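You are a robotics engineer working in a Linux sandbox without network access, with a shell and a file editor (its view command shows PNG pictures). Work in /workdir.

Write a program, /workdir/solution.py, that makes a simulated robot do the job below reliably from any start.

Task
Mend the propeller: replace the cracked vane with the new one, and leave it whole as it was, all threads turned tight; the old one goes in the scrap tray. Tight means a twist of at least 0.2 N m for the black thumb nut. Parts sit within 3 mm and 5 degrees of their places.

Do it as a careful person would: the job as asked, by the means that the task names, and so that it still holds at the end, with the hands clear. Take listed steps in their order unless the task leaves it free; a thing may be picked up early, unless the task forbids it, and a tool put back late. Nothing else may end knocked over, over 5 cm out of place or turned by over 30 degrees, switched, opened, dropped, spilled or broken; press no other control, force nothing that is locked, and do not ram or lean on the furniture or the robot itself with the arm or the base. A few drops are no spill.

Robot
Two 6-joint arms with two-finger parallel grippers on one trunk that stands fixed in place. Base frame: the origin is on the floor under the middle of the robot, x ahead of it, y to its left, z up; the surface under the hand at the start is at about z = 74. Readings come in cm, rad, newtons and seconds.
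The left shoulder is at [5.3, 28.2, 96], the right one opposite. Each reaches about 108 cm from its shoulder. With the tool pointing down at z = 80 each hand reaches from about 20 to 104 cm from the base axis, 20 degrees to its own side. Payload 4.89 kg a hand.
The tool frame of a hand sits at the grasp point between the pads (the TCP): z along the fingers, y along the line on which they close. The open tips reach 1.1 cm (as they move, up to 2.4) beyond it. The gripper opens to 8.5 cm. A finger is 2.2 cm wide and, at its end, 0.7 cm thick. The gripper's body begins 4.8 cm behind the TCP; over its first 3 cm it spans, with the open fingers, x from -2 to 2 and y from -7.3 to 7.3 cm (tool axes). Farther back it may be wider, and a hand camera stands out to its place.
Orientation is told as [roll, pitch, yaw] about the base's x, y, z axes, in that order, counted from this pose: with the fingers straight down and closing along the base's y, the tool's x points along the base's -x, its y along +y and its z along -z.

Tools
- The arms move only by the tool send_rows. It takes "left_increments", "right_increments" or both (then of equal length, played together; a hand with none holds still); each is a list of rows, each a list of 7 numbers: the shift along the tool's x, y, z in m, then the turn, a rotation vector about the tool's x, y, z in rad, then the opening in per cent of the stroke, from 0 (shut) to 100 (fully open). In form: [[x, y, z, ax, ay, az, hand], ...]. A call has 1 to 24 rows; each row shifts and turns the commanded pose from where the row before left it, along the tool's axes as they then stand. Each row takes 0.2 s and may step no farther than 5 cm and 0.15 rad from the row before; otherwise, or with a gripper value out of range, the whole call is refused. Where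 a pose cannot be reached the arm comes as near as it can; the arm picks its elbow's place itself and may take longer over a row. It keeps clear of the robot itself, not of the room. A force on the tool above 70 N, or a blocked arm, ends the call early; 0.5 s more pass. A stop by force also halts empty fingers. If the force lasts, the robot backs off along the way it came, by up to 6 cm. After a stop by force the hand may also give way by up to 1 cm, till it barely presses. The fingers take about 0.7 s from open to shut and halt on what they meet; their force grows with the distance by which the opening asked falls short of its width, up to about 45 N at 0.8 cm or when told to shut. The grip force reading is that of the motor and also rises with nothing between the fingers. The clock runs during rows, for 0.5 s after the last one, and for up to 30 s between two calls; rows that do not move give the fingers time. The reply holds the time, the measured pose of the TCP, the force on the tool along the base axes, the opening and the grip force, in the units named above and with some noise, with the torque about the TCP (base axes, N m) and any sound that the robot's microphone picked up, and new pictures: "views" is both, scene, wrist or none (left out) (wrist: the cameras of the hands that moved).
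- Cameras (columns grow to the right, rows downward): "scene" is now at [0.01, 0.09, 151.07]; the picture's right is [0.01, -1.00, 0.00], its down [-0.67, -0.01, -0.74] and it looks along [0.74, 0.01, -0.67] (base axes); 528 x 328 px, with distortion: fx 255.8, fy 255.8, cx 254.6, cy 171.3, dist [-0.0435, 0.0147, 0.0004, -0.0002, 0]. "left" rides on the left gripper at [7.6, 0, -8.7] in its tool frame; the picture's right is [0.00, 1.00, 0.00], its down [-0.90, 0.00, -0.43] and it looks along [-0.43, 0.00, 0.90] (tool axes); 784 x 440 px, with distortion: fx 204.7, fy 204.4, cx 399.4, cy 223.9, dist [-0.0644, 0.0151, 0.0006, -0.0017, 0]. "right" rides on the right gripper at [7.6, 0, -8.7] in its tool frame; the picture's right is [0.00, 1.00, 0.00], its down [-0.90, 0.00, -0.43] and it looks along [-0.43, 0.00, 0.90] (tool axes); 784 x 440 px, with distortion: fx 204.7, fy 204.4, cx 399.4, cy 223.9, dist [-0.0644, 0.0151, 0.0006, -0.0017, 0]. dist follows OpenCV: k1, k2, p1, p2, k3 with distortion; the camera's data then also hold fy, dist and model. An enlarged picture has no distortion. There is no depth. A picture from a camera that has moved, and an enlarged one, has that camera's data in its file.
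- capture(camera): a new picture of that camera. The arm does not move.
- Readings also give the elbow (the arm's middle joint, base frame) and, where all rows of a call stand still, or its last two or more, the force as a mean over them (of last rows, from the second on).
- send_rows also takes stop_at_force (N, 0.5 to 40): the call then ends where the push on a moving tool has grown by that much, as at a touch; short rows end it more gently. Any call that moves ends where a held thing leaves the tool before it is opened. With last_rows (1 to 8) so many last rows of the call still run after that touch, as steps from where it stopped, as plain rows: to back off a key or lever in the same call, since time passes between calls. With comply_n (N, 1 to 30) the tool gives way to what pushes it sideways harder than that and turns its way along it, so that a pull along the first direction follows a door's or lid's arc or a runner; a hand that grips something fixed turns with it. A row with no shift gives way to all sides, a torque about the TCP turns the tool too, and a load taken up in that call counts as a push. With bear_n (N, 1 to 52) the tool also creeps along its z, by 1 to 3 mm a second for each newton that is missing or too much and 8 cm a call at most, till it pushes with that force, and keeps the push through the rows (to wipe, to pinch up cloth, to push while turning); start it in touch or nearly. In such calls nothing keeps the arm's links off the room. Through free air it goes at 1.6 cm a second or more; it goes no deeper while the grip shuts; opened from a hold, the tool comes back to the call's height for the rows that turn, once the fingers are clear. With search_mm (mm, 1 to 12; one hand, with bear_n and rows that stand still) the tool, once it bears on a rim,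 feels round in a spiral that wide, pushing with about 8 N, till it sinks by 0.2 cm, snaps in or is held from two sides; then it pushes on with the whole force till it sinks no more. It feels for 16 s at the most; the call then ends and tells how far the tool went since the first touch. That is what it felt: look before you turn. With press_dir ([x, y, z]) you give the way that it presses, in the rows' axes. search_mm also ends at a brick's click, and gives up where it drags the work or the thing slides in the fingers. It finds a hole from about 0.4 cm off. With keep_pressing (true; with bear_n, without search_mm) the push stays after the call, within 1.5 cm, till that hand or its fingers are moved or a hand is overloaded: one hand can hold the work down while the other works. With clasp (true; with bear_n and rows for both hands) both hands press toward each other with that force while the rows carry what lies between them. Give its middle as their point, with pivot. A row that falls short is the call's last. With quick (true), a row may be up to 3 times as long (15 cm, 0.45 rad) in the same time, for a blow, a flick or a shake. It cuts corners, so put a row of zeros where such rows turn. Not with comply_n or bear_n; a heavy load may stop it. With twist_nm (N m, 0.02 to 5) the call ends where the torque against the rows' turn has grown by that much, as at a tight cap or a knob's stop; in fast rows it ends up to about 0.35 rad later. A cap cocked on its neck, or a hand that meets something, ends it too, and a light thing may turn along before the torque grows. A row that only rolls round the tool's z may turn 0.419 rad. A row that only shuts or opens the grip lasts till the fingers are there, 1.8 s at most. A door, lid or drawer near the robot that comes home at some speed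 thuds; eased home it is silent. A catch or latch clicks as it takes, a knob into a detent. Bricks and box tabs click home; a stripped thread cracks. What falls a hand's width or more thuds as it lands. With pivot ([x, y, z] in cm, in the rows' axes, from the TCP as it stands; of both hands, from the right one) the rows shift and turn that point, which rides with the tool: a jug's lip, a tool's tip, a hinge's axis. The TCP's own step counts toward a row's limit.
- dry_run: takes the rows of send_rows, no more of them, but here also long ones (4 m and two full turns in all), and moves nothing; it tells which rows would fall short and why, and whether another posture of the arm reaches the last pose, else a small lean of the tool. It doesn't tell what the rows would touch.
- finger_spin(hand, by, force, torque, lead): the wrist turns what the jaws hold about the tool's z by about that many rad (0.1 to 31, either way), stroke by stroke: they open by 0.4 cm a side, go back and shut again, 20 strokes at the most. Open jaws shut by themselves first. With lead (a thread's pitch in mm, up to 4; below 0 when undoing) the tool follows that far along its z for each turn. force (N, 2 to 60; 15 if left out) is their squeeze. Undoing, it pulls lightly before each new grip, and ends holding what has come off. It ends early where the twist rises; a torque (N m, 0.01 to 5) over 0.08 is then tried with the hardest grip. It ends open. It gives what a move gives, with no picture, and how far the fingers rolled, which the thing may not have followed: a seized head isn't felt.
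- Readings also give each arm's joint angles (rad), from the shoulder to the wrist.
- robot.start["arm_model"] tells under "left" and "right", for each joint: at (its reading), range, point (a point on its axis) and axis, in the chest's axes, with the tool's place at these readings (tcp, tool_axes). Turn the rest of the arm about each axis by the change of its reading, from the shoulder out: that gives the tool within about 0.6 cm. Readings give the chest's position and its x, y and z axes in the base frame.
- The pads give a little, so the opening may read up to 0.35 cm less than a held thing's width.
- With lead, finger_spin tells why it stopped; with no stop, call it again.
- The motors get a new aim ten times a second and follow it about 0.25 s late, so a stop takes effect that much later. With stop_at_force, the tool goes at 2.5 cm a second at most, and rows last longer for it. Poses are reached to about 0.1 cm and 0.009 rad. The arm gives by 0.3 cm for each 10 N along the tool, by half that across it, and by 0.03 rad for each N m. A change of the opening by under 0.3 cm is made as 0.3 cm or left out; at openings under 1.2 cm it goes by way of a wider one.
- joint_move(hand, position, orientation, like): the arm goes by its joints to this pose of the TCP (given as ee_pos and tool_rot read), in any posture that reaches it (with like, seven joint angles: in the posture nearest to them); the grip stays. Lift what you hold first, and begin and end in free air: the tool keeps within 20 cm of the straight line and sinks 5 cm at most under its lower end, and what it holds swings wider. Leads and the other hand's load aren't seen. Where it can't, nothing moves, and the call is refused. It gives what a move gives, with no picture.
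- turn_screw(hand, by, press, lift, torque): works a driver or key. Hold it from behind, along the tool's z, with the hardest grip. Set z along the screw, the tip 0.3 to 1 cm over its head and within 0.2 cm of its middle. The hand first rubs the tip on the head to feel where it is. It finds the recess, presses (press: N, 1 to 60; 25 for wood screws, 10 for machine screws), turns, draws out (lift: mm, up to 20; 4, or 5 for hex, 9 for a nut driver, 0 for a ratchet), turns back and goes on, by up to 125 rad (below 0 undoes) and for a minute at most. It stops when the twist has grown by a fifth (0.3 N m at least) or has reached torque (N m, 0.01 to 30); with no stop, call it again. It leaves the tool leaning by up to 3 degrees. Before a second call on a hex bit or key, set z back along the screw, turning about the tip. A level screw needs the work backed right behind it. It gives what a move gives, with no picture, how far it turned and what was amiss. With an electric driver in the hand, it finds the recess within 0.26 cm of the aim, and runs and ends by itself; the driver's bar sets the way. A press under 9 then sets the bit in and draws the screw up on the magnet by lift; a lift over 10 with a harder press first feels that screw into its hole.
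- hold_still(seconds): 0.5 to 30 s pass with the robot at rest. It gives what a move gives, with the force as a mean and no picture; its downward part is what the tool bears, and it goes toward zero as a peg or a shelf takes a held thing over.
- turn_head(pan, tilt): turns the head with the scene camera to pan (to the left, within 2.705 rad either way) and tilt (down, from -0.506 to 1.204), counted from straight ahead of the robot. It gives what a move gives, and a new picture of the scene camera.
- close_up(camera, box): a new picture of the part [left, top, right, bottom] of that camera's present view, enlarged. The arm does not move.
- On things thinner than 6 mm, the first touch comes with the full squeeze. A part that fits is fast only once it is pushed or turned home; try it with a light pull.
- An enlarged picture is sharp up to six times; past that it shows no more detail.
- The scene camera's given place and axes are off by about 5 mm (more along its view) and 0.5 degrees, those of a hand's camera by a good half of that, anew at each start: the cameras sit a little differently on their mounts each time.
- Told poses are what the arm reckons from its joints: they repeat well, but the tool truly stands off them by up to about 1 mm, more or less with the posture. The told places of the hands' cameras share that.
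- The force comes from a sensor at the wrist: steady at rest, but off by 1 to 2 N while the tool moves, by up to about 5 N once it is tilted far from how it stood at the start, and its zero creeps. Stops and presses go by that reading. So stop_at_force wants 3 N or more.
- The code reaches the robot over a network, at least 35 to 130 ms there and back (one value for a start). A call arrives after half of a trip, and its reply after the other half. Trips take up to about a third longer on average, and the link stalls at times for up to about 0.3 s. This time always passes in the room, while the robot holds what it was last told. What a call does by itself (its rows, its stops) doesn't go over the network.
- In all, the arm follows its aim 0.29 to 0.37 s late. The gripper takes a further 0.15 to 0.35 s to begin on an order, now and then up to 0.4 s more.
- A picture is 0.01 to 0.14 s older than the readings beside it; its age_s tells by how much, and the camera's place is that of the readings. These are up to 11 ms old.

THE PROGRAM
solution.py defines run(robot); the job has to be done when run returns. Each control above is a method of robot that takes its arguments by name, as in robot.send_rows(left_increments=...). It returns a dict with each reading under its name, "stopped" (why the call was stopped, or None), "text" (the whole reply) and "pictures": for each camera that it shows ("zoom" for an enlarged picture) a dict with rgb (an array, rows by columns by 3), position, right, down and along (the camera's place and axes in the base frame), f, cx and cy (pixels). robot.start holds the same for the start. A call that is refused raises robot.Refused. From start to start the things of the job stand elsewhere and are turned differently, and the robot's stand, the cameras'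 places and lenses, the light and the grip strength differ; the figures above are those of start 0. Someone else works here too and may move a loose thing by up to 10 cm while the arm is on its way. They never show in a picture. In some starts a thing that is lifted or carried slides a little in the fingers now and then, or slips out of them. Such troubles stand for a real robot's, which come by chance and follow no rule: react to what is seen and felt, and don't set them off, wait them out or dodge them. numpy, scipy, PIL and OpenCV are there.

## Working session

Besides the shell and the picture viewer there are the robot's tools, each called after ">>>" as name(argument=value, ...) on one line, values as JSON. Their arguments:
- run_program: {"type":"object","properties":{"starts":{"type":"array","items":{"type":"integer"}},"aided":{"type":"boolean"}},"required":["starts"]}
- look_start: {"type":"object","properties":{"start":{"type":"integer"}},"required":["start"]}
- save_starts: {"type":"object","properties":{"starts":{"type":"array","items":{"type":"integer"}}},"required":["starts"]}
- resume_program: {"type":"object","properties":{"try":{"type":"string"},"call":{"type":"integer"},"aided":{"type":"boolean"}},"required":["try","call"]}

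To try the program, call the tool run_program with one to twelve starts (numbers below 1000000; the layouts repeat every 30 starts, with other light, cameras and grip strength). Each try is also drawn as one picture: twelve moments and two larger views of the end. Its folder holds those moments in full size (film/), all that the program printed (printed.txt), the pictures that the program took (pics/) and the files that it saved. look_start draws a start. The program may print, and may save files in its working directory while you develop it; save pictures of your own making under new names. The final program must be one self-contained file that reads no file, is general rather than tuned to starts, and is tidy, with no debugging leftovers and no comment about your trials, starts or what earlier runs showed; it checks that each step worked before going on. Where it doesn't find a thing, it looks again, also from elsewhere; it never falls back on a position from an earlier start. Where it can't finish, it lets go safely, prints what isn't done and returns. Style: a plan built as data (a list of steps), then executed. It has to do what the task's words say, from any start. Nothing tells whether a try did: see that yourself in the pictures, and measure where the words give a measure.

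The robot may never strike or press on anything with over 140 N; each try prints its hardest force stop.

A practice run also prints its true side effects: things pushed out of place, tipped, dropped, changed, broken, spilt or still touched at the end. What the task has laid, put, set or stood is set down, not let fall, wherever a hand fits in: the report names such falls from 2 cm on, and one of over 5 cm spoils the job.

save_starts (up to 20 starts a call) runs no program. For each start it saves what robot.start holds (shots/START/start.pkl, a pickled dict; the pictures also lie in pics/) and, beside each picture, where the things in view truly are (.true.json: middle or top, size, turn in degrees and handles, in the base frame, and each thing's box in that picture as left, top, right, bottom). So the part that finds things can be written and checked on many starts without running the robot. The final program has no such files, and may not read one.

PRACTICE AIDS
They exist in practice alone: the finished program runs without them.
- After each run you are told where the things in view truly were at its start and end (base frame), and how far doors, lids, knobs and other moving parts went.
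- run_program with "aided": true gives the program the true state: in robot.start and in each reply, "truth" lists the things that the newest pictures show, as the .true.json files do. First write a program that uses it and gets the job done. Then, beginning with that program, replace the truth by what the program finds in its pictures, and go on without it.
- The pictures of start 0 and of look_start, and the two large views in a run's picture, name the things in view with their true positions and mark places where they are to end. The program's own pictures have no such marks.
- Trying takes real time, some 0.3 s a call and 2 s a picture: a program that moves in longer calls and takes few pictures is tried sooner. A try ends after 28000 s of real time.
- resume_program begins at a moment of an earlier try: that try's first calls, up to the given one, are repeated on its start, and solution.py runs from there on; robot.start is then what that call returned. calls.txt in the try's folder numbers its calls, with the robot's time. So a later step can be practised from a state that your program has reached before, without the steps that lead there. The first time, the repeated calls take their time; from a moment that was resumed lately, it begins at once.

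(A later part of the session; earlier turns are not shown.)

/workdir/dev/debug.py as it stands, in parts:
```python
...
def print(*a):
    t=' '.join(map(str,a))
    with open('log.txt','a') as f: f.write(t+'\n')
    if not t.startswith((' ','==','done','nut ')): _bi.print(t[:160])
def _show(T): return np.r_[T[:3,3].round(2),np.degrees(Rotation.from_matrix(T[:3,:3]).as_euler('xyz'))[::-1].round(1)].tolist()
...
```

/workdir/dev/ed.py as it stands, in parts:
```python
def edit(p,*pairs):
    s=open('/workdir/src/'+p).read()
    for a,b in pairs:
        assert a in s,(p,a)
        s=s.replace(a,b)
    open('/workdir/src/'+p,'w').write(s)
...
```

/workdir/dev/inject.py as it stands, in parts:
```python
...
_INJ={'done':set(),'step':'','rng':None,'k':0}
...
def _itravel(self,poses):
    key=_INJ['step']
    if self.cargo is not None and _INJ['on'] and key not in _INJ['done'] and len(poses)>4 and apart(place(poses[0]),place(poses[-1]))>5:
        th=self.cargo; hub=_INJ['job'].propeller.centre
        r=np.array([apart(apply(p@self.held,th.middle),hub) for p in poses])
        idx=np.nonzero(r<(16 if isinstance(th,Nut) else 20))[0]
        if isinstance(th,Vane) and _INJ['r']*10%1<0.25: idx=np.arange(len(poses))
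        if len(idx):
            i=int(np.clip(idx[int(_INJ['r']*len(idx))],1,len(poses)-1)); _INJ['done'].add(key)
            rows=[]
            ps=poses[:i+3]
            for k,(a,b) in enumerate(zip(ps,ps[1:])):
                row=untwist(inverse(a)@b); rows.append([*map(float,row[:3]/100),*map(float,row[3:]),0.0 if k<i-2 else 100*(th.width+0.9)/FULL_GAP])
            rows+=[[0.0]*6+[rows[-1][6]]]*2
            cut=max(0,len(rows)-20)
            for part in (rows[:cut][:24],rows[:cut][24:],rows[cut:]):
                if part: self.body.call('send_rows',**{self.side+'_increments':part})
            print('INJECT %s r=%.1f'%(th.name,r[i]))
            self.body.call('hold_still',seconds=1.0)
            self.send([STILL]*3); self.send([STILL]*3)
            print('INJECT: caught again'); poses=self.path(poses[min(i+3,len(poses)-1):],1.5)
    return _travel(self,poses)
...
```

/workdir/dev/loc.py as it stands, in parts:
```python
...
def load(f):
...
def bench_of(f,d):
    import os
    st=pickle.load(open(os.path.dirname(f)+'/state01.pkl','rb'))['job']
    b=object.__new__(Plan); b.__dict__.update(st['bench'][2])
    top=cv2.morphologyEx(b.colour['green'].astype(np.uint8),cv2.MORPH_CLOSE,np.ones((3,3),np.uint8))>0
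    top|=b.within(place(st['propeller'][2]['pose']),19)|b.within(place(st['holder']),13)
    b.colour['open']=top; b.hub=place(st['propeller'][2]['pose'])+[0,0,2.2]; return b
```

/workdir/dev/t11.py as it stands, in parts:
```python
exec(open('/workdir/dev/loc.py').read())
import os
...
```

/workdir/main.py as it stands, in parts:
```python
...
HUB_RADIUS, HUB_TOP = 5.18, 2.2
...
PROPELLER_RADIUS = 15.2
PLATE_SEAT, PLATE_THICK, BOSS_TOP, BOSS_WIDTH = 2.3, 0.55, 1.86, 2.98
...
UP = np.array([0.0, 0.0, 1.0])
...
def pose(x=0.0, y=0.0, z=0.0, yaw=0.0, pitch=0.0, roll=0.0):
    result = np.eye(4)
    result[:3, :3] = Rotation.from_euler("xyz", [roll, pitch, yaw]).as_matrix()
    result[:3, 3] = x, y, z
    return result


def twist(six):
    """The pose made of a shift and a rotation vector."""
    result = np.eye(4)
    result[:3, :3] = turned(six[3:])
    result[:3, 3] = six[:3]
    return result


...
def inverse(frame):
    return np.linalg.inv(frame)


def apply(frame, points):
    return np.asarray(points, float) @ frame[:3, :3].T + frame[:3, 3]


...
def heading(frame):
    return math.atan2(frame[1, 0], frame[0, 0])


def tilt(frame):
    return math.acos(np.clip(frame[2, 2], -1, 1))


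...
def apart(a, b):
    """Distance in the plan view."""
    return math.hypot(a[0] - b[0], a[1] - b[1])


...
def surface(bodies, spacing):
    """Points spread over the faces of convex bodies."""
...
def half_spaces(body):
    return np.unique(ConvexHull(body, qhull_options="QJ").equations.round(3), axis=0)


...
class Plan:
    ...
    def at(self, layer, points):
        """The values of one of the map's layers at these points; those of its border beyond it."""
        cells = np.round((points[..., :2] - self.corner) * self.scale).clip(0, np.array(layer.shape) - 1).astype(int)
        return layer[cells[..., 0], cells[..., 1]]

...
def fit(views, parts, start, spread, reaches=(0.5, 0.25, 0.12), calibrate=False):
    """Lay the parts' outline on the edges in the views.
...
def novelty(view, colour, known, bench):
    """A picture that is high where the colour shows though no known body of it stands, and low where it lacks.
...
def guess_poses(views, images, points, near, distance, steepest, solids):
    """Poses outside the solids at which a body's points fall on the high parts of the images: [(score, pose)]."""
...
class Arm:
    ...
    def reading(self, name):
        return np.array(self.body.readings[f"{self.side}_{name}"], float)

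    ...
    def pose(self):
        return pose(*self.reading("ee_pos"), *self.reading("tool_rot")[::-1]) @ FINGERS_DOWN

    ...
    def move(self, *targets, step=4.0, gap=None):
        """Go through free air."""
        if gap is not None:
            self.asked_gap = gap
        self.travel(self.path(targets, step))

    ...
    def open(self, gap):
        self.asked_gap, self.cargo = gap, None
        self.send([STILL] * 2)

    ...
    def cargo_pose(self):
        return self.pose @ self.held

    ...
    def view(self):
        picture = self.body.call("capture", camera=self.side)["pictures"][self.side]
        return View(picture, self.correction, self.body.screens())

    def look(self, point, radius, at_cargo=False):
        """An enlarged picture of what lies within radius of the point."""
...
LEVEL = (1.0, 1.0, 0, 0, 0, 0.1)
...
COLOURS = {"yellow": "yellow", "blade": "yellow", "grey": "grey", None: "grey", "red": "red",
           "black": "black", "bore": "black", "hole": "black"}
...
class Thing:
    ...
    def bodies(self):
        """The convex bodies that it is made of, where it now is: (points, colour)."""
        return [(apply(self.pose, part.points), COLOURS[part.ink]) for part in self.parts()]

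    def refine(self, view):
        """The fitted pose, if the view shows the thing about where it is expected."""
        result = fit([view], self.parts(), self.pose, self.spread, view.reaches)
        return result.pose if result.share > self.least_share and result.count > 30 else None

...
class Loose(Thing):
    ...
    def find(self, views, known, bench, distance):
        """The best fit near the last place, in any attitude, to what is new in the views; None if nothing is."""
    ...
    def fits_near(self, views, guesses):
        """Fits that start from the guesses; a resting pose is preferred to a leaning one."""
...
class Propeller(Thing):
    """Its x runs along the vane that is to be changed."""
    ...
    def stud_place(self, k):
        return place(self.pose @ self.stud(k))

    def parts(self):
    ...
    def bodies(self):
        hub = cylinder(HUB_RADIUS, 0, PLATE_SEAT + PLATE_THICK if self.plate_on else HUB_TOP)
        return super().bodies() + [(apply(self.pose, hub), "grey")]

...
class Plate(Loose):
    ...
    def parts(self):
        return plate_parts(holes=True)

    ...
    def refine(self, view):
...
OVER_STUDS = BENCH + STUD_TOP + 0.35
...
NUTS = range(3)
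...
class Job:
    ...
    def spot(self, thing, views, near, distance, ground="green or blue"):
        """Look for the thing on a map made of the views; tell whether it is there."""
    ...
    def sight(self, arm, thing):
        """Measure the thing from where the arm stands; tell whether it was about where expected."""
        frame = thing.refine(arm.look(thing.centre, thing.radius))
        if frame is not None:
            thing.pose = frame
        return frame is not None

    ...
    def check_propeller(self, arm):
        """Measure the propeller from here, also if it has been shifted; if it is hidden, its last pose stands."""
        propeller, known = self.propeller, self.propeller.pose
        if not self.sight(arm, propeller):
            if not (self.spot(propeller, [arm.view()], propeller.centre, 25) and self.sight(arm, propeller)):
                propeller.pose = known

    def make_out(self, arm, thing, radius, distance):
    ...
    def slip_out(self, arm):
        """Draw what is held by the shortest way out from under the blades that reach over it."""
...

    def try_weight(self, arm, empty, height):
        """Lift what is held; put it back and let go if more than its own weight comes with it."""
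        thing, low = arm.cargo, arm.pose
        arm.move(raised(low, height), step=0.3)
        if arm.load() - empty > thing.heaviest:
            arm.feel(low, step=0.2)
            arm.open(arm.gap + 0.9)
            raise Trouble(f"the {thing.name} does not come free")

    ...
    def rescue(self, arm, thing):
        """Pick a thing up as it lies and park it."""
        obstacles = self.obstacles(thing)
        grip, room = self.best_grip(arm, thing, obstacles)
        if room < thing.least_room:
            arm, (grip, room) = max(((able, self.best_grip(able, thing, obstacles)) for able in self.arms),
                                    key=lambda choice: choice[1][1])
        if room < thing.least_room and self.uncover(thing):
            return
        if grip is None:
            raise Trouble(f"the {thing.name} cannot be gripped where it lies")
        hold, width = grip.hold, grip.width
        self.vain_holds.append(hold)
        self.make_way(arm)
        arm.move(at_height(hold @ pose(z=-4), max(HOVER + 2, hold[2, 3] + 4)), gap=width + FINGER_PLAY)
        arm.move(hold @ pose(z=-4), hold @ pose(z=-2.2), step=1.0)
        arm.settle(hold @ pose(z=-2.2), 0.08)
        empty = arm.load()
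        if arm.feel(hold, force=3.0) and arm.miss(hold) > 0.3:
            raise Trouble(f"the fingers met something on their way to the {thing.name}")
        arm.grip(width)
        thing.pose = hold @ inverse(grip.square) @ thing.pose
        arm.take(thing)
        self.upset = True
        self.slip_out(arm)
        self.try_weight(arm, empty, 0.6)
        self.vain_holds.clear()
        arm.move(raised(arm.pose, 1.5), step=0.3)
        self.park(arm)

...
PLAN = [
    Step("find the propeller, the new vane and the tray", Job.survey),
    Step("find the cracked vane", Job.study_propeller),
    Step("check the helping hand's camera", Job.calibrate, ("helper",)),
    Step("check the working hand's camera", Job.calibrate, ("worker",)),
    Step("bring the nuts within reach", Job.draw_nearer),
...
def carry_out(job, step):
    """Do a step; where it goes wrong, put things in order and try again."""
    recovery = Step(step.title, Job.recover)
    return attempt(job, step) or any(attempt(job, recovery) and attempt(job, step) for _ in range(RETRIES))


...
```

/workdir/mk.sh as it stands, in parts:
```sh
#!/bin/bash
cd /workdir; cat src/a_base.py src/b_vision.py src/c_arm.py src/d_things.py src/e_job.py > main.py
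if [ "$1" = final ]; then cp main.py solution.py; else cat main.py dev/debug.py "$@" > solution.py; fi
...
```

```bash
cd /workdir; rm dev/x_resume.py; cut -c1-220 dev/loc.py | head -40; cat > dev/t19.py <<'EOF'
exec(open('/workdir/dev/loc.py').read())
f='runs/035_start28/loc533.pkl'
d=load(f); th=d['thing']; b=bench_of(f,d); V=d['views'][0]
def sh(T): return np.r_[T[:3,3].round(2),np.degrees([heading(T),tilt(T)]).round(1)].tolist()
P=Propeller(); P.plate_on=False; P.clamped=False; P.nut_rise={}
st=pickle.load(open('runs/035_start28/state12.pkl','rb')); P.__dict__.update(st['job']['propeller'][2])
print('old',sh(P.pose))
for start in (P.pose,pose(88.3,-23.79,74,math.radians(184))):
  for vs in ([V[2]],V):
    r=fit(vs,P.parts(),start,LEVEL,V[0].reaches); print(len(vs),sh(r.pose),round(r.share,2),r.count)
P.pose=r.pose
known=P.bodies()+d['known'][len(P.bodies()):]
for kn in (d['known'],known):
    points = surface([part.points for part in th.parts() if COLOURS[part.ink] == th.colour], th.radius / 7)
    images=[novelty(v,'grey',kn,b) for v in V]
    solids=[half_spaces(body) for body,_ in kn if apart(body.mean(0),th.centre)<24]
    g=guess_poses(V,images,points,th.centre,12,th.steepest,solids)
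    print([(round(float(s),2),sh(T)) for s,T in g[:4]])
    print([(round(r.share,2),sh(r.pose)) for r in th.fits_near(V,[T for s,T in g])])
    r=th.find(V,kn,b,12); print(r and (r.share,sh(r.pose)))
EOF
python dev/t19.py
```

```text
import pickle,sys,glob,time
exec(open('/workdir/main.py').read())
def load(f):
    d=pickle.load(open(f,'rb')); R=[]
    for vs in d['views']:
        r=[]
        for v in vs:
            o=object.__new__(View); o.__dict__.update(v); o.rgb=o.rgb.astype(np.float32); r.append(o)
        R.append(r)
    d['views']=R
    th={'Nut':Nut,'Plate':Plate}[d['kind']]() if d['kind']!='Vane' else Vane(d['name'])
    th.socketed=False; th.pose=d['before']; d['thing']=th
    return d
def crop(v,p,r,img=None,n=200):
    c=v.project(np.array(p)); h=r*float(v.scale(np.array(p)))
    M=np.array([[n/2/h,0,n/2-c[0]*n/2/h],[0,n/2/h,n/2-c[1]*n/2/h]])
    return cv2.warpAffine((v.rgb if img is None else img).astype(np.uint8),M,(n,n))
def draw(v,parts,frame,col=(0,255,255)):
    im=v.rgb.astype(np.uint8).copy()
    for p in parts:
        cv2.polylines(im,[cv2.convexHull(np.round(v.project(apply(frame,p.points))).astype(np.int32))],True,col,1)
    return im
def bench_of(f,d):
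    import os
    st=pickle.load(open(os.path.dirname(f)+'/state01.pkl','rb'))['job']
    b=object.__new__(Plan); b.__dict__.update(st['bench'][2])
    top=cv2.morphologyEx(b.colour['green'].astype(np.uint8),cv2.MORPH_CLOSE,np.ones((3,3),np.uint8))>0
    top|=b.within(place(st['propeller'][2]['pose']),19)|b.within(place(st['holder']),13)
    b.colour['open']=top; b.hub=place(st['propeller'][2]['pose'])+[0,0,2.2]; return b
old [87.28, -22.11, 74.0, 173.3, 0.0]
1 [88.01, -23.0, 74.0, 178.1, 0.0] 0.26 661
3 [87.89, -23.09, 74.0, 178.4, 0.0] 0.18 1956
1 [88.28, -23.73, 74.0, -178.3, 0.0] 0.67 668
3 [88.29, -23.8, 74.0, -178.3, 0.0] 0.61 1969
[(0.62, [90.5, -22.18, 77.95, -53.8, 44.7]), (0.62, [90.5, -22.22, 77.93, -53.9, 44.9]), (0.62, [91.0, -22.33, 77.59, 66.6, 45.3]), (0.62, [90.99, -22.32, 77.6, 66.4, 45.0])]
[(0.08, [90.31, -22.18, 74.0, 7.3, 1.3]), (0.11, [89.66, -22.1, 76.35, 23.1, 2.1]), (0.12, [90.19, -22.34, 78.72, -10.5, 0.7]), (0.05, [90.34, -22.8, 78.24, -58.6, 47.7]), (0.05, [90.35, -22.83, 78.23, -58.2, 47.8]), (0.05, [90.68, -22.6, 78.05, 50.1, 49.2]), (0.05, [90.64, -22.73, 78.01, 57.1, 49.8]), (0.06, [90.42, -22.7, 78.19, -41.1, 48.2]), (0.07, [90.47, -22.84, 78.12, -50.3, 48.9]), (0.02, [90.0, -22.3, 78.93, -14.4, 3.4]), (0.07, [89.2, -22.42, 76.34, 11.3, 3.9])]
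None
[(0.54, [88.68, -20.78, 79.4, -1.6, 51.3]), (0.53, [89.01, -20.72, 78.76, 3.7, 51.2]), (0.53, [89.14, -20.27, 78.65, 173.9, 48.7]), (0.52, [88.16, -20.72, 79.65, -49.4, 47.0])]
[(0.09, [88.63, -20.66, 73.92, 17.6, 2.8]), (0.08, [88.73, -21.02, 76.35, -12.4, 2.1]), (0.15, [88.07, -20.45, 78.65, 4.6, 1.4]), (0.05, [88.26, -21.2, 79.98, -12.0, 52.2]), (0.01, [88.88, -20.8, 78.88, 30.2, 43.9]), (0.02, [88.58, -19.66, 78.83, -169.7, 40.3]), (0.04, [88.16, -21.34, 80.33, -56.6, 42.0]), (0.01, [88.63, -20.7, 79.19, -70.2, 41.0]), (0.03, [88.1, -21.19, 80.33, -46.0, 40.8]), (0.07, [87.99, -20.43, 78.66, 4.7, 1.8])]
(0.6672118959107807, [87.86, -22.43, 78.5, 27.6, 24.5])
```

```bash
cd /workdir; cat > /tmp/e2.py <<'EOF'
exec(open('dev/ed.py').read())
edit('e_job.py',
('''        if not self.sight(arm, propeller):
            if not (self.spot(propeller, [arm.view()], propeller.centre, 25) and self.sight(arm, propeller)):
                propeller.pose = known
''','''        if not self.sight(arm, propeller) and self.spot(propeller, [arm.view()], propeller.centre, 25):
            frame = propeller.refine(arm.look(propeller.centre, PROPELLER_RADIUS))
            propeller.pose = known if frame is None else frame
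'''),
('''    def try_weight(self, arm, empty, height):
''','''    def unhook_plate(self, arm):
        """Tip a plate that lies across the studs level about the highest, so that none stays wedged in a hole."""
        middle, normal = apply(arm.cargo_pose, PLATE_THICK / 2 * UP), arm.cargo_pose[:3, 2]
        studs = [self.propeller.stud_place(k) for k in NUTS]
        crossings = [stud + (middle - stud) @ normal / normal[2] * UP for stud in studs]
        pivots = [at for at in crossings if np.linalg.norm(at - middle) < HUB_RADIUS and at[2] < OVER_STUDS + 0.5]
        if pivots:
            pivot = pose(*max(pivots, key=lambda at: at[2]))
            turn = np.cross(normal, UP) / np.sinc(tilt(arm.cargo_pose) / math.pi)
            arm.move(*(pivot @ twist(np.r_[0, 0, 0, share * turn]) @ inverse(pivot) @ arm.pose for share in (0.5, 1)),
                     step=0.3)

    def try_weight(self, arm, empty, height):
'''),
('''        self.slip_out(arm)
        self.try_weight(arm, empty, 0.6)
''','''        self.slip_out(arm)
        if thing is self.plate:
            self.unhook_plate(arm)
        self.try_weight(arm, empty, 0.6)
'''))
s=open('dev/inject.py').read()
s=s.replace("idx=np.nonzero(r<(16 if isinstance(th,Nut) else 20))[0]","idx=np.nonzero(r<globals().get('RMAX',16 if isinstance(th,Nut) else 20))[0]")
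s=s.replace("if self.cargo is not None and _INJ['on']","if isinstance(self.cargo,globals().get('KINDS',Loose)) and _INJ['on']")
open('dev/inject.py','w').write(s)
EOF
python /tmp/e2.py
cat > dev/x_plate.py <<'EOF'

SEED,CHANCE,LAST,LIMIT,RMAX,KINDS=7,1.0,'none',2200,8.0,Plate
RETRIES=3
_uh=Job.unhook_plate
def _duh(self,arm):
    a=arm.cargo_pose; _uh(self,arm); print('  UNHOOK',_show(a),_show(arm.cargo_pose),arm.reading('ft_force').tolist())
Job.unhook_plate=_duh
def run(robot):
    job=Job(robot)
    for step in PLAN[:9]+[PLAN[9],PLAN[12]]*3:
        _INJ['done'].clear()
        if not carry_out(job,step): print('Not done',step.title); return
EOF
./mk.sh dev/inject.py dev/x_plate.py; awk 'length>120' main.py
```

```text
(no output)
```

>>> run_program(starts=[28,11,2,7], aided=true)

```text
start 28: the program ran to its end; ended at 1304 s after 625 calls; force stops 0; side effects: none; picture: runs/036_start28/film.png
truly, at the start (base frame, cm): propeller hub middle [87.1, -22.0, 76.3], turned -74.0 degrees; vane middle [89.6, -30.5, 75.5], turned -74.0 degrees; vane middle [95.6, -24.1, 75.5], turned -14.0 degrees; vane middle [93.2, -15.7, 75.5], turned 46.0 degrees; vane middle [84.7, -13.6, 75.5], turned 106.0 degrees; vane middle [78.6, -19.9, 75.5], turned 166.0 degrees; vane middle [86.3, -50.5, 75.4], turned 0.0 degrees; clamp plate middle [87.1, -22.0, 77.2], turned -74.0 degrees; black thumb nut middle [89.8, -24.6, 78.0], turned -74.0 degrees; black thumb nut middle [88.0, -18.3, 78.0], turned -74.0 degrees; black thumb nut middle [83.5, -23.1, 78.0], turned -74.0 degrees; cracked vane middle [81.0, -28.4, 75.5], turned -134.0 degrees; scrap tray top [96.5, 21.3, 74.4], turned -53.0 degrees
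truly, at the end (base frame, cm): propeller hub middle [87.3, -22.1, 76.3], turned -75.0 degrees; vane middle [89.4, -30.7, 75.4], turned -77.0 degrees; vane middle [95.8, -24.6, 75.4], turned -17.0 degrees; vane middle [93.6, -15.9, 75.4], turned 44.0 degrees; vane middle [85.1, -13.5, 75.4], turned 103.0 degrees; vane middle [78.8, -19.6, 75.4], turned 163.0 degrees; vane middle [86.3, -50.5, 75.4], turned 0.0 degrees; clamp plate middle [87.2, -22.1, 77.3], turned -74.0 degrees; black thumb nut middle [93.9, -43.0, 75.1], turned 83.0 degrees; black thumb nut middle [77.9, -42.0, 75.1], turned 49.0 degrees; black thumb nut middle [85.5, -43.0, 75.1], turned 78.0 degrees; cracked vane middle [80.9, -28.2, 75.4], turned -137.0 degrees; scrap tray top [96.5, 21.3, 74.4], turned -53.0 degrees; propeller leaflet middle [115.3, -13.5, 87.3], turned -86.0 degrees
INJECT clamp plate r=0.0
take off the clamp plate: the clamp plate slipped out of the fingers
INJECT clamp plate r=0.0
put the clamp plate back: the clamp plate slipped out of the fingers
put the clamp plate back: the clamp plate slipped out of the fingers
INJECT clamp plate r=0.1
take off the clamp plate: the clamp plate slipped out of the fingers
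INJECT clamp plate r=7.3
put the clamp plate back: the clamp plate slipped out of the fingers
put the clamp plate back: the clamp plate slipped out of the fingers
INJECT clamp plate r=5.8
take off the clamp plate: the clamp plate slipped out of the fingers
INJECT clamp plate r=5.8
put the clamp plate back: the clamp plate slipped out of the fingers

start 11: the program ran to its end; ended at 1240 s after 573 calls; force stops 0; side effects: none; picture: runs/036_start11/film.png
truly, at the start (base frame, cm): propeller hub middle [78.5, 5.7, 76.3], turned -47.0 degrees; vane middle [84.5, -0.8, 75.5], turned -47.0 degrees; vane middle [87.1, 7.6, 75.5], turned 12.0 degrees; vane middle [81.2, 14.1, 75.5], turned 73.0 degrees; vane middle [72.6, 12.2, 75.5], turned 132.0 degrees; vane middle [69.9, 3.8, 75.5], turned -167.0 degrees; vane middle [81.3, -40.5, 75.4], turned 0.0 degrees; clamp plate middle [78.5, 5.7, 77.2], turned -47.0 degrees; black thumb nut middle [82.2, 4.6, 78.0], turned -47.0 degrees; black thumb nut middle [77.7, 9.4, 78.0], turned -47.0 degrees; black thumb nut middle [75.7, 3.1, 78.0], turned -47.0 degrees; cracked vane middle [75.9, -2.7, 75.5], turned -107.0 degrees; scrap tray top [83.8, 33.9, 74.4], turned -92.0 degrees; scrap tray middle [83.8, 33.9, 75.7], turned -92.0 degrees
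truly, at the end (base frame, cm): propeller hub middle [78.4, 5.6, 76.3], turned -48.0 degrees; vane middle [84.4, -1.0, 75.4], turned -48.0 degrees; vane middle [87.1, 7.5, 75.4], turned 12.0 degrees; vane middle [81.1, 14.1, 75.4], turned 72.0 degrees; vane middle [72.5, 12.2, 75.4], turned 132.0 degrees; vane middle [69.8, 3.8, 75.4], turned -168.0 degrees; vane middle [81.3, -40.5, 75.4], turned 0.0 degrees; clamp plate middle [78.5, 5.6, 77.3], turned -48.0 degrees; black thumb nut middle [91.5, 22.0, 75.1], turned 132.0 degrees; black thumb nut middle [68.0, 25.5, 75.1], turned 131.0 degrees; black thumb nut middle [73.6, -16.6, 75.1], turned 108.0 degrees; cracked vane middle [75.7, -2.7, 75.4], turned -108.0 degrees; scrap tray middle [87.6, 32.9, 75.7], turned -86.0 degrees; propeller leaflet middle [120.4, -8.8, 87.3], turned -110.0 degrees
INJECT clamp plate r=5.7
take off the clamp plate: the clamp plate slipped out of the fingers
INJECT clamp plate r=1.5
put the clamp plate back: the clamp plate slipped out of the fingers
INJECT clamp plate r=2.9
take off the clamp plate: the clamp plate slipped out of the fingers
put the clamp plate back: the fingers shut to 0.0 cm instead of 3.0
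INJECT clamp plate r=7.5
put the clamp plate back: the clamp plate slipped out of the fingers
INJECT clamp plate r=0.0
take off the clamp plate: the clamp plate slipped out of the fingers
INJECT clamp plate r=1.5
put the clamp plate back: the clamp plate slipped out of the fingers

start 2: the program ran to its end; ended at 1336 s after 633 calls; force stops 0; side effects: none; picture: runs/036_start2/film.png
truly, at the start (base frame, cm): propeller hub middle [84.2, 13.2, 76.3], turned -114.0 degrees; vane middle [80.6, 5.2, 75.5], turned -114.0 degrees; vane middle [89.3, 6.1, 75.5], turned -54.0 degrees; vane middle [92.9, 14.1, 75.5], turned 6.0 degrees; vane middle [87.8, 21.2, 75.5], turned 66.0 degrees; vane middle [79.0, 20.3, 75.5], turned 126.0 degrees; vane middle [81.3, -35.5, 75.4], turned 0.0 degrees; clamp plate middle [84.1, 13.2, 77.2], turned -114.0 degrees; black thumb nut middle [84.5, 9.4, 78.0], turned -114.0 degrees; black thumb nut middle [87.2, 15.4, 78.0], turned -114.0 degrees; black thumb nut middle [80.7, 14.8, 78.0], turned -114.0 degrees; cracked vane middle [75.4, 12.3, 75.5], turned -174.0 degrees; scrap tray top [83.6, 39.8, 74.4], turned -105.0 degrees; scrap tray middle [83.6, 39.8, 75.7], turned -105.0 degrees
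truly, at the end (base frame, cm): propeller hub middle [83.4, 13.0, 76.3], turned -116.0 degrees; vane middle [79.5, 5.1, 75.4], turned -116.0 degrees; vane middle [88.3, 5.7, 75.4], turned -56.0 degrees; vane middle [92.2, 13.6, 75.4], turned 4.0 degrees; vane middle [87.3, 20.9, 75.4], turned 64.0 degrees; vane middle [78.5, 20.3, 75.4], turned 124.0 degrees; vane middle [81.3, -35.5, 75.4], turned 0.0 degrees; clamp plate middle [83.4, 13.0, 77.3], turned 4.0 degrees; black thumb nut middle [80.5, -7.4, 75.1], turned 43.0 degrees; black thumb nut middle [72.9, 30.6, 75.1], turned 65.0 degrees; black thumb nut middle [73.1, -7.0, 75.1], turned 38.0 degrees; cracked vane middle [74.5, 12.4, 75.4], turned -176.0 degrees; scrap tray top [83.6, 39.8, 74.4], turned -105.0 degrees; scrap tray middle [83.6, 39.8, 75.7], turned -105.0 degrees; propeller leaflet middle [115.5, -5.2, 87.3], turned -101.0 degrees
INJECT clamp plate r=4.4
take off the clamp plate: the clamp plate slipped out of the fingers
take off the clamp plate: the clamp plate does not come free
INJECT clamp plate r=5.8
put the clamp plate back: the clamp plate slipped out of the fingers
INJECT clamp plate r=5.8
take off the clamp plate: the clamp plate slipped out of the fingers
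INJECT clamp plate r=4.3
put the clamp plate back: the clamp plate slipped out of the fingers
INJECT clamp plate r=2.9
take off the clamp plate: the clamp plate slipped out of the fingers
put the clamp plate back: the fingers shut to 0.0 cm instead of 3.0
INJECT clamp plate r=7.2
put the clamp plate back: the clamp plate slipped out of the fingers

start 7: the program ran to its end; ended at 1173 s after 562 calls; force stops 0; side effects: none; picture: runs/036_start7/film.png
truly, at the start (base frame, cm): propeller hub middle [83.3, -5.4, 76.3], turned -115.0 degrees; vane middle [79.6, -13.4, 75.5], turned -115.0 degrees; vane middle [88.3, -12.6, 75.5], turned -55.0 degrees; vane middle [92.1, -4.7, 75.5], turned 5.0 degrees; vane middle [87.1, 2.6, 75.5], turned 65.0 degrees; vane middle [78.3, 1.8, 75.5], turned 125.0 degrees; vane middle [81.3, -40.5, 75.4], turned 0.0 degrees; clamp plate middle [83.3, -5.4, 77.2], turned -115.0 degrees; black thumb nut middle [83.6, -9.2, 78.0], turned -115.0 degrees; black thumb nut middle [86.5, -3.2, 78.0], turned -115.0 degrees; black thumb nut middle [79.9, -3.8, 78.0], turned -115.0 degrees; cracked vane middle [74.6, -6.1, 75.5], turned -175.0 degrees; scrap tray top [84.3, 34.1, 74.4], turned -56.0 degrees; scrap tray middle [84.3, 34.1, 75.7], turned -56.0 degrees
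truly, at the end (base frame, cm): propeller hub middle [83.5, -5.4, 76.3], turned -115.0 degrees; vane middle [79.7, -13.4, 75.4], turned -115.0 degrees; vane middle [88.5, -12.7, 75.4], turned -56.0 degrees; vane middle [92.4, -4.7, 75.4], turned 4.0 degrees; vane middle [87.3, 2.6, 75.4], turned 64.0 degrees; vane middle [78.5, 1.9, 75.4], turned 125.0 degrees; vane middle [81.3, -40.5, 75.4], turned 0.0 degrees; clamp plate middle [83.4, -5.4, 77.3], turned -115.0 degrees; black thumb nut middle [80.5, -31.9, 75.1], turned 38.0 degrees; black thumb nut middle [88.0, -27.4, 75.1], turned 36.0 degrees; black thumb nut middle [73.0, -27.0, 75.1], turned 39.0 degrees; cracked vane middle [74.6, -6.0, 75.4], turned -176.0 degrees; scrap tray top [84.3, 34.1, 74.4], turned -56.0 degrees; propeller leaflet middle [113.9, 3.9, 87.3], turned -97.0 degrees; scrap tray middle [84.3, 34.1, 75.7], turned -56.0 degrees
INJECT clamp plate r=4.4
take off the clamp plate: the clamp plate slipped out of the fingers
INJECT clamp plate r=7.1
put the clamp plate back: the clamp plate slipped out of the fingers
INJECT clamp plate r=0.0
take off the clamp plate: the clamp plate slipped out of the fingers
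INJECT clamp plate r=5.9
put the clamp plate back: the clamp plate slipped out of the fingers
put the clamp plate back: the right arm did not get to [82. 12. 79.]
INJECT clamp plate r=0.0
take off the clamp plate: the clamp plate slipped out of the fingers
INJECT clamp plate r=1.4
put the clamp plate back: the clamp plate slipped out of the fingers
```

```bash
cd /workdir; grep -h -E "LOC|UNHOOK" runs/036_*/log.txt | grep -v "tilt 0 r [12][0-9]" | sed -E 's/clamp plate //; s/cpu [0-9]+ //' | cut -c1-150; echo; grep -B9 -A4 "did not get to" runs/036_start7/log.txt | cut -c1-170; echo; grep -B6 -A10 "come free" runs/036_start2/log.txt | cut -c1-150
```

```text
  LOC #164 True mid [73.8, 16.6, 75.3] tilt 11 r 12.0 | ([73.9, 16.8, 75.9], 11, 0.66)
  UNHOOK [73.74, 22.38, 75.09, -98.6, -9.3, -5.1] [73.74, 22.38, 75.09, -98.6, -9.3, -5.1] [0.5, -1.0, 0.1]
  LOC #194 True mid [68.0, 45.5, 74.3] tilt 0 r 41.3 | ([68.0, 45.6, 75.0], 0, 0.72)
  LOC #226 True mid [77.0, 12.1, 75.9] tilt 14 r 11.9 | ([76.8, 12.3, 76.5], 14, 0.66)
  UNHOOK [77.03, 12.11, 75.62, 44.6, -4.6, -13.3] [77.03, 12.11, 75.62, 44.6, -4.6, -13.3] [0.4, -1.1, -0.6]
  LOC #255 True mid [67.6, 35.0, 74.3] tilt 0 r 36.5 | ([67.6, 35.0, 75.0], 0, 0.68)
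  LOC #304 True mid [83.6, 14.3, 75.7] tilt 16 r 10.1 | ([83.8, 14.4, 76.4], 16, 0.71)
  UNHOOK [83.5, 14.28, 75.47, -11.3, 14.9, -5.5] [83.5, 14.28, 75.47, -11.3, 14.9, -5.5] [0.6, -0.6, 1.0]
  LOC #334 True mid [80.5, 50.6, 74.3] tilt 0 r 45.0 | ([80.5, 50.6, 75.0], 0, 0.69)
  LOC #357 True mid [72.0, 51.6, 74.3] tilt 0 r 46.5 | ([72.0, 51.6, 75.0], 0, 0.7)
  LOC #387 True mid [76.5, 18.0, 75.7] tilt 16 r 12.6 | ([76.4, 18.1, 76.3], 16, 0.6)
  UNHOOK [76.61, 17.96, 75.46, 117.7, 12.7, -9.7] [76.61, 17.96, 75.46, 117.7, 12.7, -9.7] [-0.2, -1.7, -0.9]
  LOC #416 True mid [67.5, 35.0, 74.3] tilt 0 r 31.4 | ([67.5, 35.1, 75.0], 0, 0.72)
  LOC #467 True mid [78.4, 5.6, 76.7] tilt 0 r 0.0 | ([78.4, 5.6, 77.3], 0, 0.61)
  UNHOOK [78.43, 5.59, 76.42, 4.7, -0.1, -0.0] [78.43, 5.59, 76.42, 4.7, -0.1, -0.0] [0.6, -1.4, 0.4]
  LOC #497 True mid [67.6, 35.0, 74.3] tilt 0 r 31.4 | ([67.6, 35.1, 75.0], 0, 0.7)
  LOC #527 True mid [72.2, 8.2, 76.8] tilt 4 r 6.8 | ([72.1, 8.3, 77.5], 5, 0.68)
  UNHOOK [72.2, 8.23, 76.55, 2.2, -4.3, 1.4] [72.2, 8.23, 76.55, 2.2, -4.3, 1.4] [0.3, -1.3, 0.4]
  LOC #557 True mid [72.5, 50.0, 74.3] tilt 0 r 44.8 | ([72.5, 50.0, 75.0], 0, 0.66)
  LOC #171 True mid [81.2, 7.2, 77.2] tilt 26 r 6.5 | ([80.9, 7.2, 77.7], 26, 0.6)
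  UNHOOK [81.27, 7.22, 76.91, 25.3, -25.2, -4.8] [80.83, 7.12, 78.5, 24.1, -0.1, -0.1] [-0.4, -0.5, -4.4]
  LOC #198 True mid [81.0, 6.4, 76.7] tilt 7 r 7.0 | ([81.0, 6.5, 77.4], 7, 0.67)
  UNHOOK [81.07, 6.4, 76.46, -5.6, -6.9, 1.6] [81.01, 6.41, 76.72, -5.5, -0.3, -0.1] [-0.1, 0.0, -1.7]
  LOC #229 True mid [71.0, -17.9, 74.4] tilt 0 r 33.3 | ([71.0, -17.9, 75.0], 0, 0.64)
  LOC #259 True mid [77.1, 5.4, 75.8] tilt 17 r 9.8 | ([76.9, 5.5, 76.4], 17, 0.62)
  UNHOOK [77.15, 5.45, 75.54, -2.1, -16.8, 2.0] [77.15, 5.45, 75.54, -2.1, -16.8, 2.0] [0.4, 0.2, 0.7]
  LOC #288 True mid [71.0, -18.0, 74.3] tilt 0 r 33.4 | ([71.0, -17.9, 75.0], 0, 0.66)
  LOC #335 True mid [75.0, 5.5, 75.3] tilt 11 r 11.2 | ([74.9, 5.6, 75.9], 11, 0.61)
  UNHOOK [69.1, 2.13, 75.03, -7.6, -10.8, -1.4] [69.1, 2.13, 75.03, -7.6, -10.8, -1.4] [1.7, 0.5, -0.2]
  LOC #365 True mid [71.1, -18.0, 74.4] tilt 0 r 33.3 | ([71.1, -17.9, 75.0], 0, 0.65)
  LOC #395 True mid [75.7, 5.5, 75.5] tilt 14 r 10.7 | ([75.6, 5.6, 76.1], 14, 0.59)
  UNHOOK [68.64, 3.56, 75.26, -3.4, -13.4, 2.4] [68.64, 3.56, 75.26, -3.4, -13.4, 2.4] [1.7, 0.3, 0.6]
  LOC #426 True mid [71.0, -18.0, 74.3] tilt 0 r 33.4 | ([71.0, -17.9, 75.0], 0, 0.68)
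  LOC #474 True mid [75.8, 5.5, 75.5] tilt 14 r 10.7 | ([75.7, 5.5, 76.2], 14, 0.67)
  UNHOOK [68.81, 3.44, 75.24, 155.6, 11.8, -7.0] [68.81, 3.44, 75.24, 155.6, 11.8, -7.0] [1.7, 0.7, 0.3]
  LOC #505 True mid [71.0, -17.9, 74.4] tilt 0 r 33.4 | ([71.0, -17.9, 75.0], 0, 0.63)
  UNHOOK [76.64, -15.07, 74.1, 3.3, -0.2, -0.2] [76.64, -15.07, 74.1, 3.3, -0.2, -0.2] [0.3, -0.1, 0.7]
  LOC #558 True mid [71.1, -18.0, 74.4] tilt 0 r 33.2 | ([71.1, -17.9, 75.0], 0, 0.64)
  LOC #588 True mid [76.9, 4.1, 75.7] tilt 16 r 11.0 | ([76.7, 4.2, 76.3], 16, 0.59)
  UNHOOK [76.94, 4.11, 75.47, 3.4, -15.9, -0.9] [76.94, 4.11, 75.47, 3.4, -15.9, -0.9] [1.2, 0.5, 0.9]
  LOC #617 True mid [71.0, -18.1, 74.4] tilt 0 r 33.4 | ([71.1, -18.0, 75.0], 0, 0.65)
  LOC #172 True mid [87.4, -22.0, 76.7] tilt 0 r 0.1 | ([87.3, -22.0, 77.3], 0, 0.63)
  UNHOOK [87.44, -22.04, 76.41, -0.5, -0.3, -0.1] [87.42, -22.04, 76.42, -0.5, 0.1, 0.1] [-0.5, 0.3, 0.3]
  LOC #236 True mid [87.4, -22.1, 76.7] tilt 0 r 0.0 | ([87.3, -22.0, 77.3], 0, 0.62)
  UNHOOK [87.42, -22.08, 76.42, -0.7, 0.1, -0.1] [87.42, -22.08, 76.42, -0.7, 0.1, -0.1] [-0.4, -0.1, 0.4]
  LOC #347 True mid [87.4, -22.1, 76.7] tilt 0 r 0.0 | ([87.3, -22.1, 77.3], 0, 0.6)
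  UNHOOK [87.36, -22.13, 76.43, -0.7, 0.0, -0.1] [87.36, -22.13, 76.43, -0.7, 0.0, -0.1] [-0.7, 0.6, 0.4]
  LOC #412 True mid [86.0, -10.6, 75.4] tilt 12 r 11.6 | ([86.0, -10.4, 76.0], 12, 0.64)
  UNHOOK [89.2, -5.29, 75.21, -28.5, 3.9, -11.0] [89.2, -5.29, 75.21, -28.5, 3.9, -11.0] [-0.5, 0.4, -0.6]
  UNHOOK [89.38, -5.14, 74.04, -0.3, -0.2, 0.1] [89.38, -5.14, 74.04, -0.3, -0.2, 0.1] [0.0, 0.1, 0.4]
  LOC #517 True mid [85.1, -14.1, 76.7] tilt 3 r 8.4 | ([85.0, -14.0, 77.4], 4, 0.73)
  UNHOOK [85.1, -14.15, 76.42, 0.1, -0.8, -3.3] [85.1, -14.15, 76.42, 0.1, -0.8, -3.3] [0.2, 0.5, 0.7]
  LOC #577 True mid [85.7, -11.7, 75.6] tilt 14 r 10.6 | ([85.6, -11.6, 76.2], 14, 0.59)
  UNHOOK [85.61, -11.79, 75.36, 34.8, 13.3, -4.6] [85.61, -11.79, 75.36, 34.8, 13.3, -4.6] [-0.5, 0.8, 1.3]
  LOC #166 True mid [80.9, 5.0, 75.5] tilt 13 r 10.8 | ([80.9, 5.2, 76.1], 14, 0.67)
  UNHOOK [80.76, 11.92, 75.13, 71.8, 12.6, 1.4] [80.76, 11.92, 75.13, 71.8, 12.6, 1.4] [0.1, 0.8, 0.2]
  LOC #228 True mid [79.5, 4.1, 75.7] tilt 16 r 10.3 | ([79.5, 4.3, 76.4], 16, 0.73)
  UNHOOK [79.43, 3.99, 75.45, 72.7, 15.5, 3.0] [79.43, 3.99, 75.45, 72.7, 15.5, 3.0] [0.4, 0.7, 0.6]
  LOC #315 True mid [83.6, -5.4, 76.6] tilt 0 r 0.1 | ([83.5, -5.4, 77.3], 0, 0.66)
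  UNHOOK [83.59, -5.4, 76.37, 0.3, -0.0, 0.2] [83.59, -5.4, 76.37, 0.3, -0.0, 0.2] [0.0, 0.2, 1.3]
  LOC #375 True mid [80.1, 4.8, 75.5] tilt 14 r 10.9 | ([80.0, 5.0, 76.2], 14, 0.69)
  LOC #456 True mid [83.5, -5.5, 76.7] tilt 0 r 0.1 | ([83.4, -5.4, 77.3], 0, 0.66)
  UNHOOK [83.5, -5.46, 76.38, -0.4, 0.0, -0.1] [83.5, -5.46, 76.38, -0.4, 0.0, -0.1] [0.0, 0.3, 0.5]
  LOC #516 True mid [80.1, 1.9, 76.7] tilt 3 r 8.1 | ([80.0, 2.0, 77.4], 3, 0.7)
  UNHOOK [80.09, 1.84, 76.44, 1.3, -0.9, -2.6] [80.09, 1.84, 76.44, 1.3, -0.9, -2.6] [-0.3, 0.4, 0.7]

put the clamp plate back: the clamp plate slipped out of the fingers
    make_out 0.78 [80.02, 4.81, 75.22, 5.1, 7.2, -11.4]
    make_out 0.81 [80.04, 4.79, 75.26, 21.5, 10.1, -9.3]
  LOC #375 clamp plate True mid [80.1, 4.8, 75.5] tilt 14 r 10.9 cpu 19 | ([80.0, 5.0, 76.2], 14, 0.69)
  GRIP ([80.38, 5.5, 78.47, 67.2, -0.6, 0.7], 2.98, 0.75, 0.6)
      #377 settle 0 calls, off [0.01, -0.06, 0.02]
      load -0.61
      #381 right hand out of reach, approached as far as the arm can: row 22 (row 22: joint 3 at its end (1 is at the shoulder); short by 0.5 cm and 0.0 rad)
      #383 right hand out of reach, approached as far as the arm can: row 1 (row 1: joint 3 at its end (1 is at the shoulder); short by 0.7 cm and 0.0 rad)
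put the clamp plate back: the right arm did not get to [82. 12. 79.]
      #385 right hand out of reach, approached as far as the arm can: row 10 (row 10: joint 3 at its end (1 is at the shoulder); short by 0.5 cm and 0.0 rad)
      #389 t836 STOP stopped in row 12 (right hand): the force on the tool changed by as much as was asked [71.52, 15.94, 77.23] F[-0.4, 0.5, 1.0]
    make_out 0.94 [71.58, 16.0, 73.98, 0.0, -0.1, 0.0]
    make_out 0.95 [71.57, 15.98, 73.97, -0.6, -0.0, 0.1]

  LOC #171 clamp plate True mid [81.2, 7.2, 77.2] tilt 26 r 6.5 cpu 11 | ([80.9, 7.2, 77.7], 26, 0.6)
  GRIP ([79.88, 6.88, 79.88, 86.0, -8.5, -24.3], 2.98, 0.0, 0.6)
      #173 settle 0 calls, off [0.04, 0.02, 0.02]
      load -0.71
  UNHOOK [81.27, 7.22, 76.91, 25.3, -25.2, -4.8] [80.83, 7.12, 78.5, 24.1, -0.1, -0.1] [-0.4, -0.5, -4.4]
      load 5.10
take off the clamp plate: the clamp plate does not come free
    make_out 0.65 [81.09, 6.4, 76.44, -0.1, -6.9, 0.9]
    make_out 0.68 [81.07, 6.4, 76.46, -5.6, -6.9, 1.6]
  LOC #198 clamp plate True mid [81.0, 6.4, 76.7] tilt 7 r 7.0 cpu 11 | ([81.0, 6.5, 77.4], 7, 0.67)
  GRIP ([80.67, 6.34, 79.74, 99.5, 0.2, -7.1], 2.98, 0.0, 0.6)
      #201 settle 1 calls, off [-0.03, 0.05, -0.08]
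      load -0.71
  UNHOOK [81.07, 6.4, 76.46, -5.6, -6.9, 1.6] [81.01, 6.41, 76.72, -5.5, -0.3, -0.1] [-0.1, 0.0, -1.7]
      load 1.91
      #213 t492 STOP stopped in row 11 (left hand): the force on the tool changed by as much as was asked [71.03, -17.96, 77.33] F[0.0, 0.3, 0.1]
    make_out 0.99 [70.98, -17.99, 74.06, 9.2, -0.1, 0.0]
```

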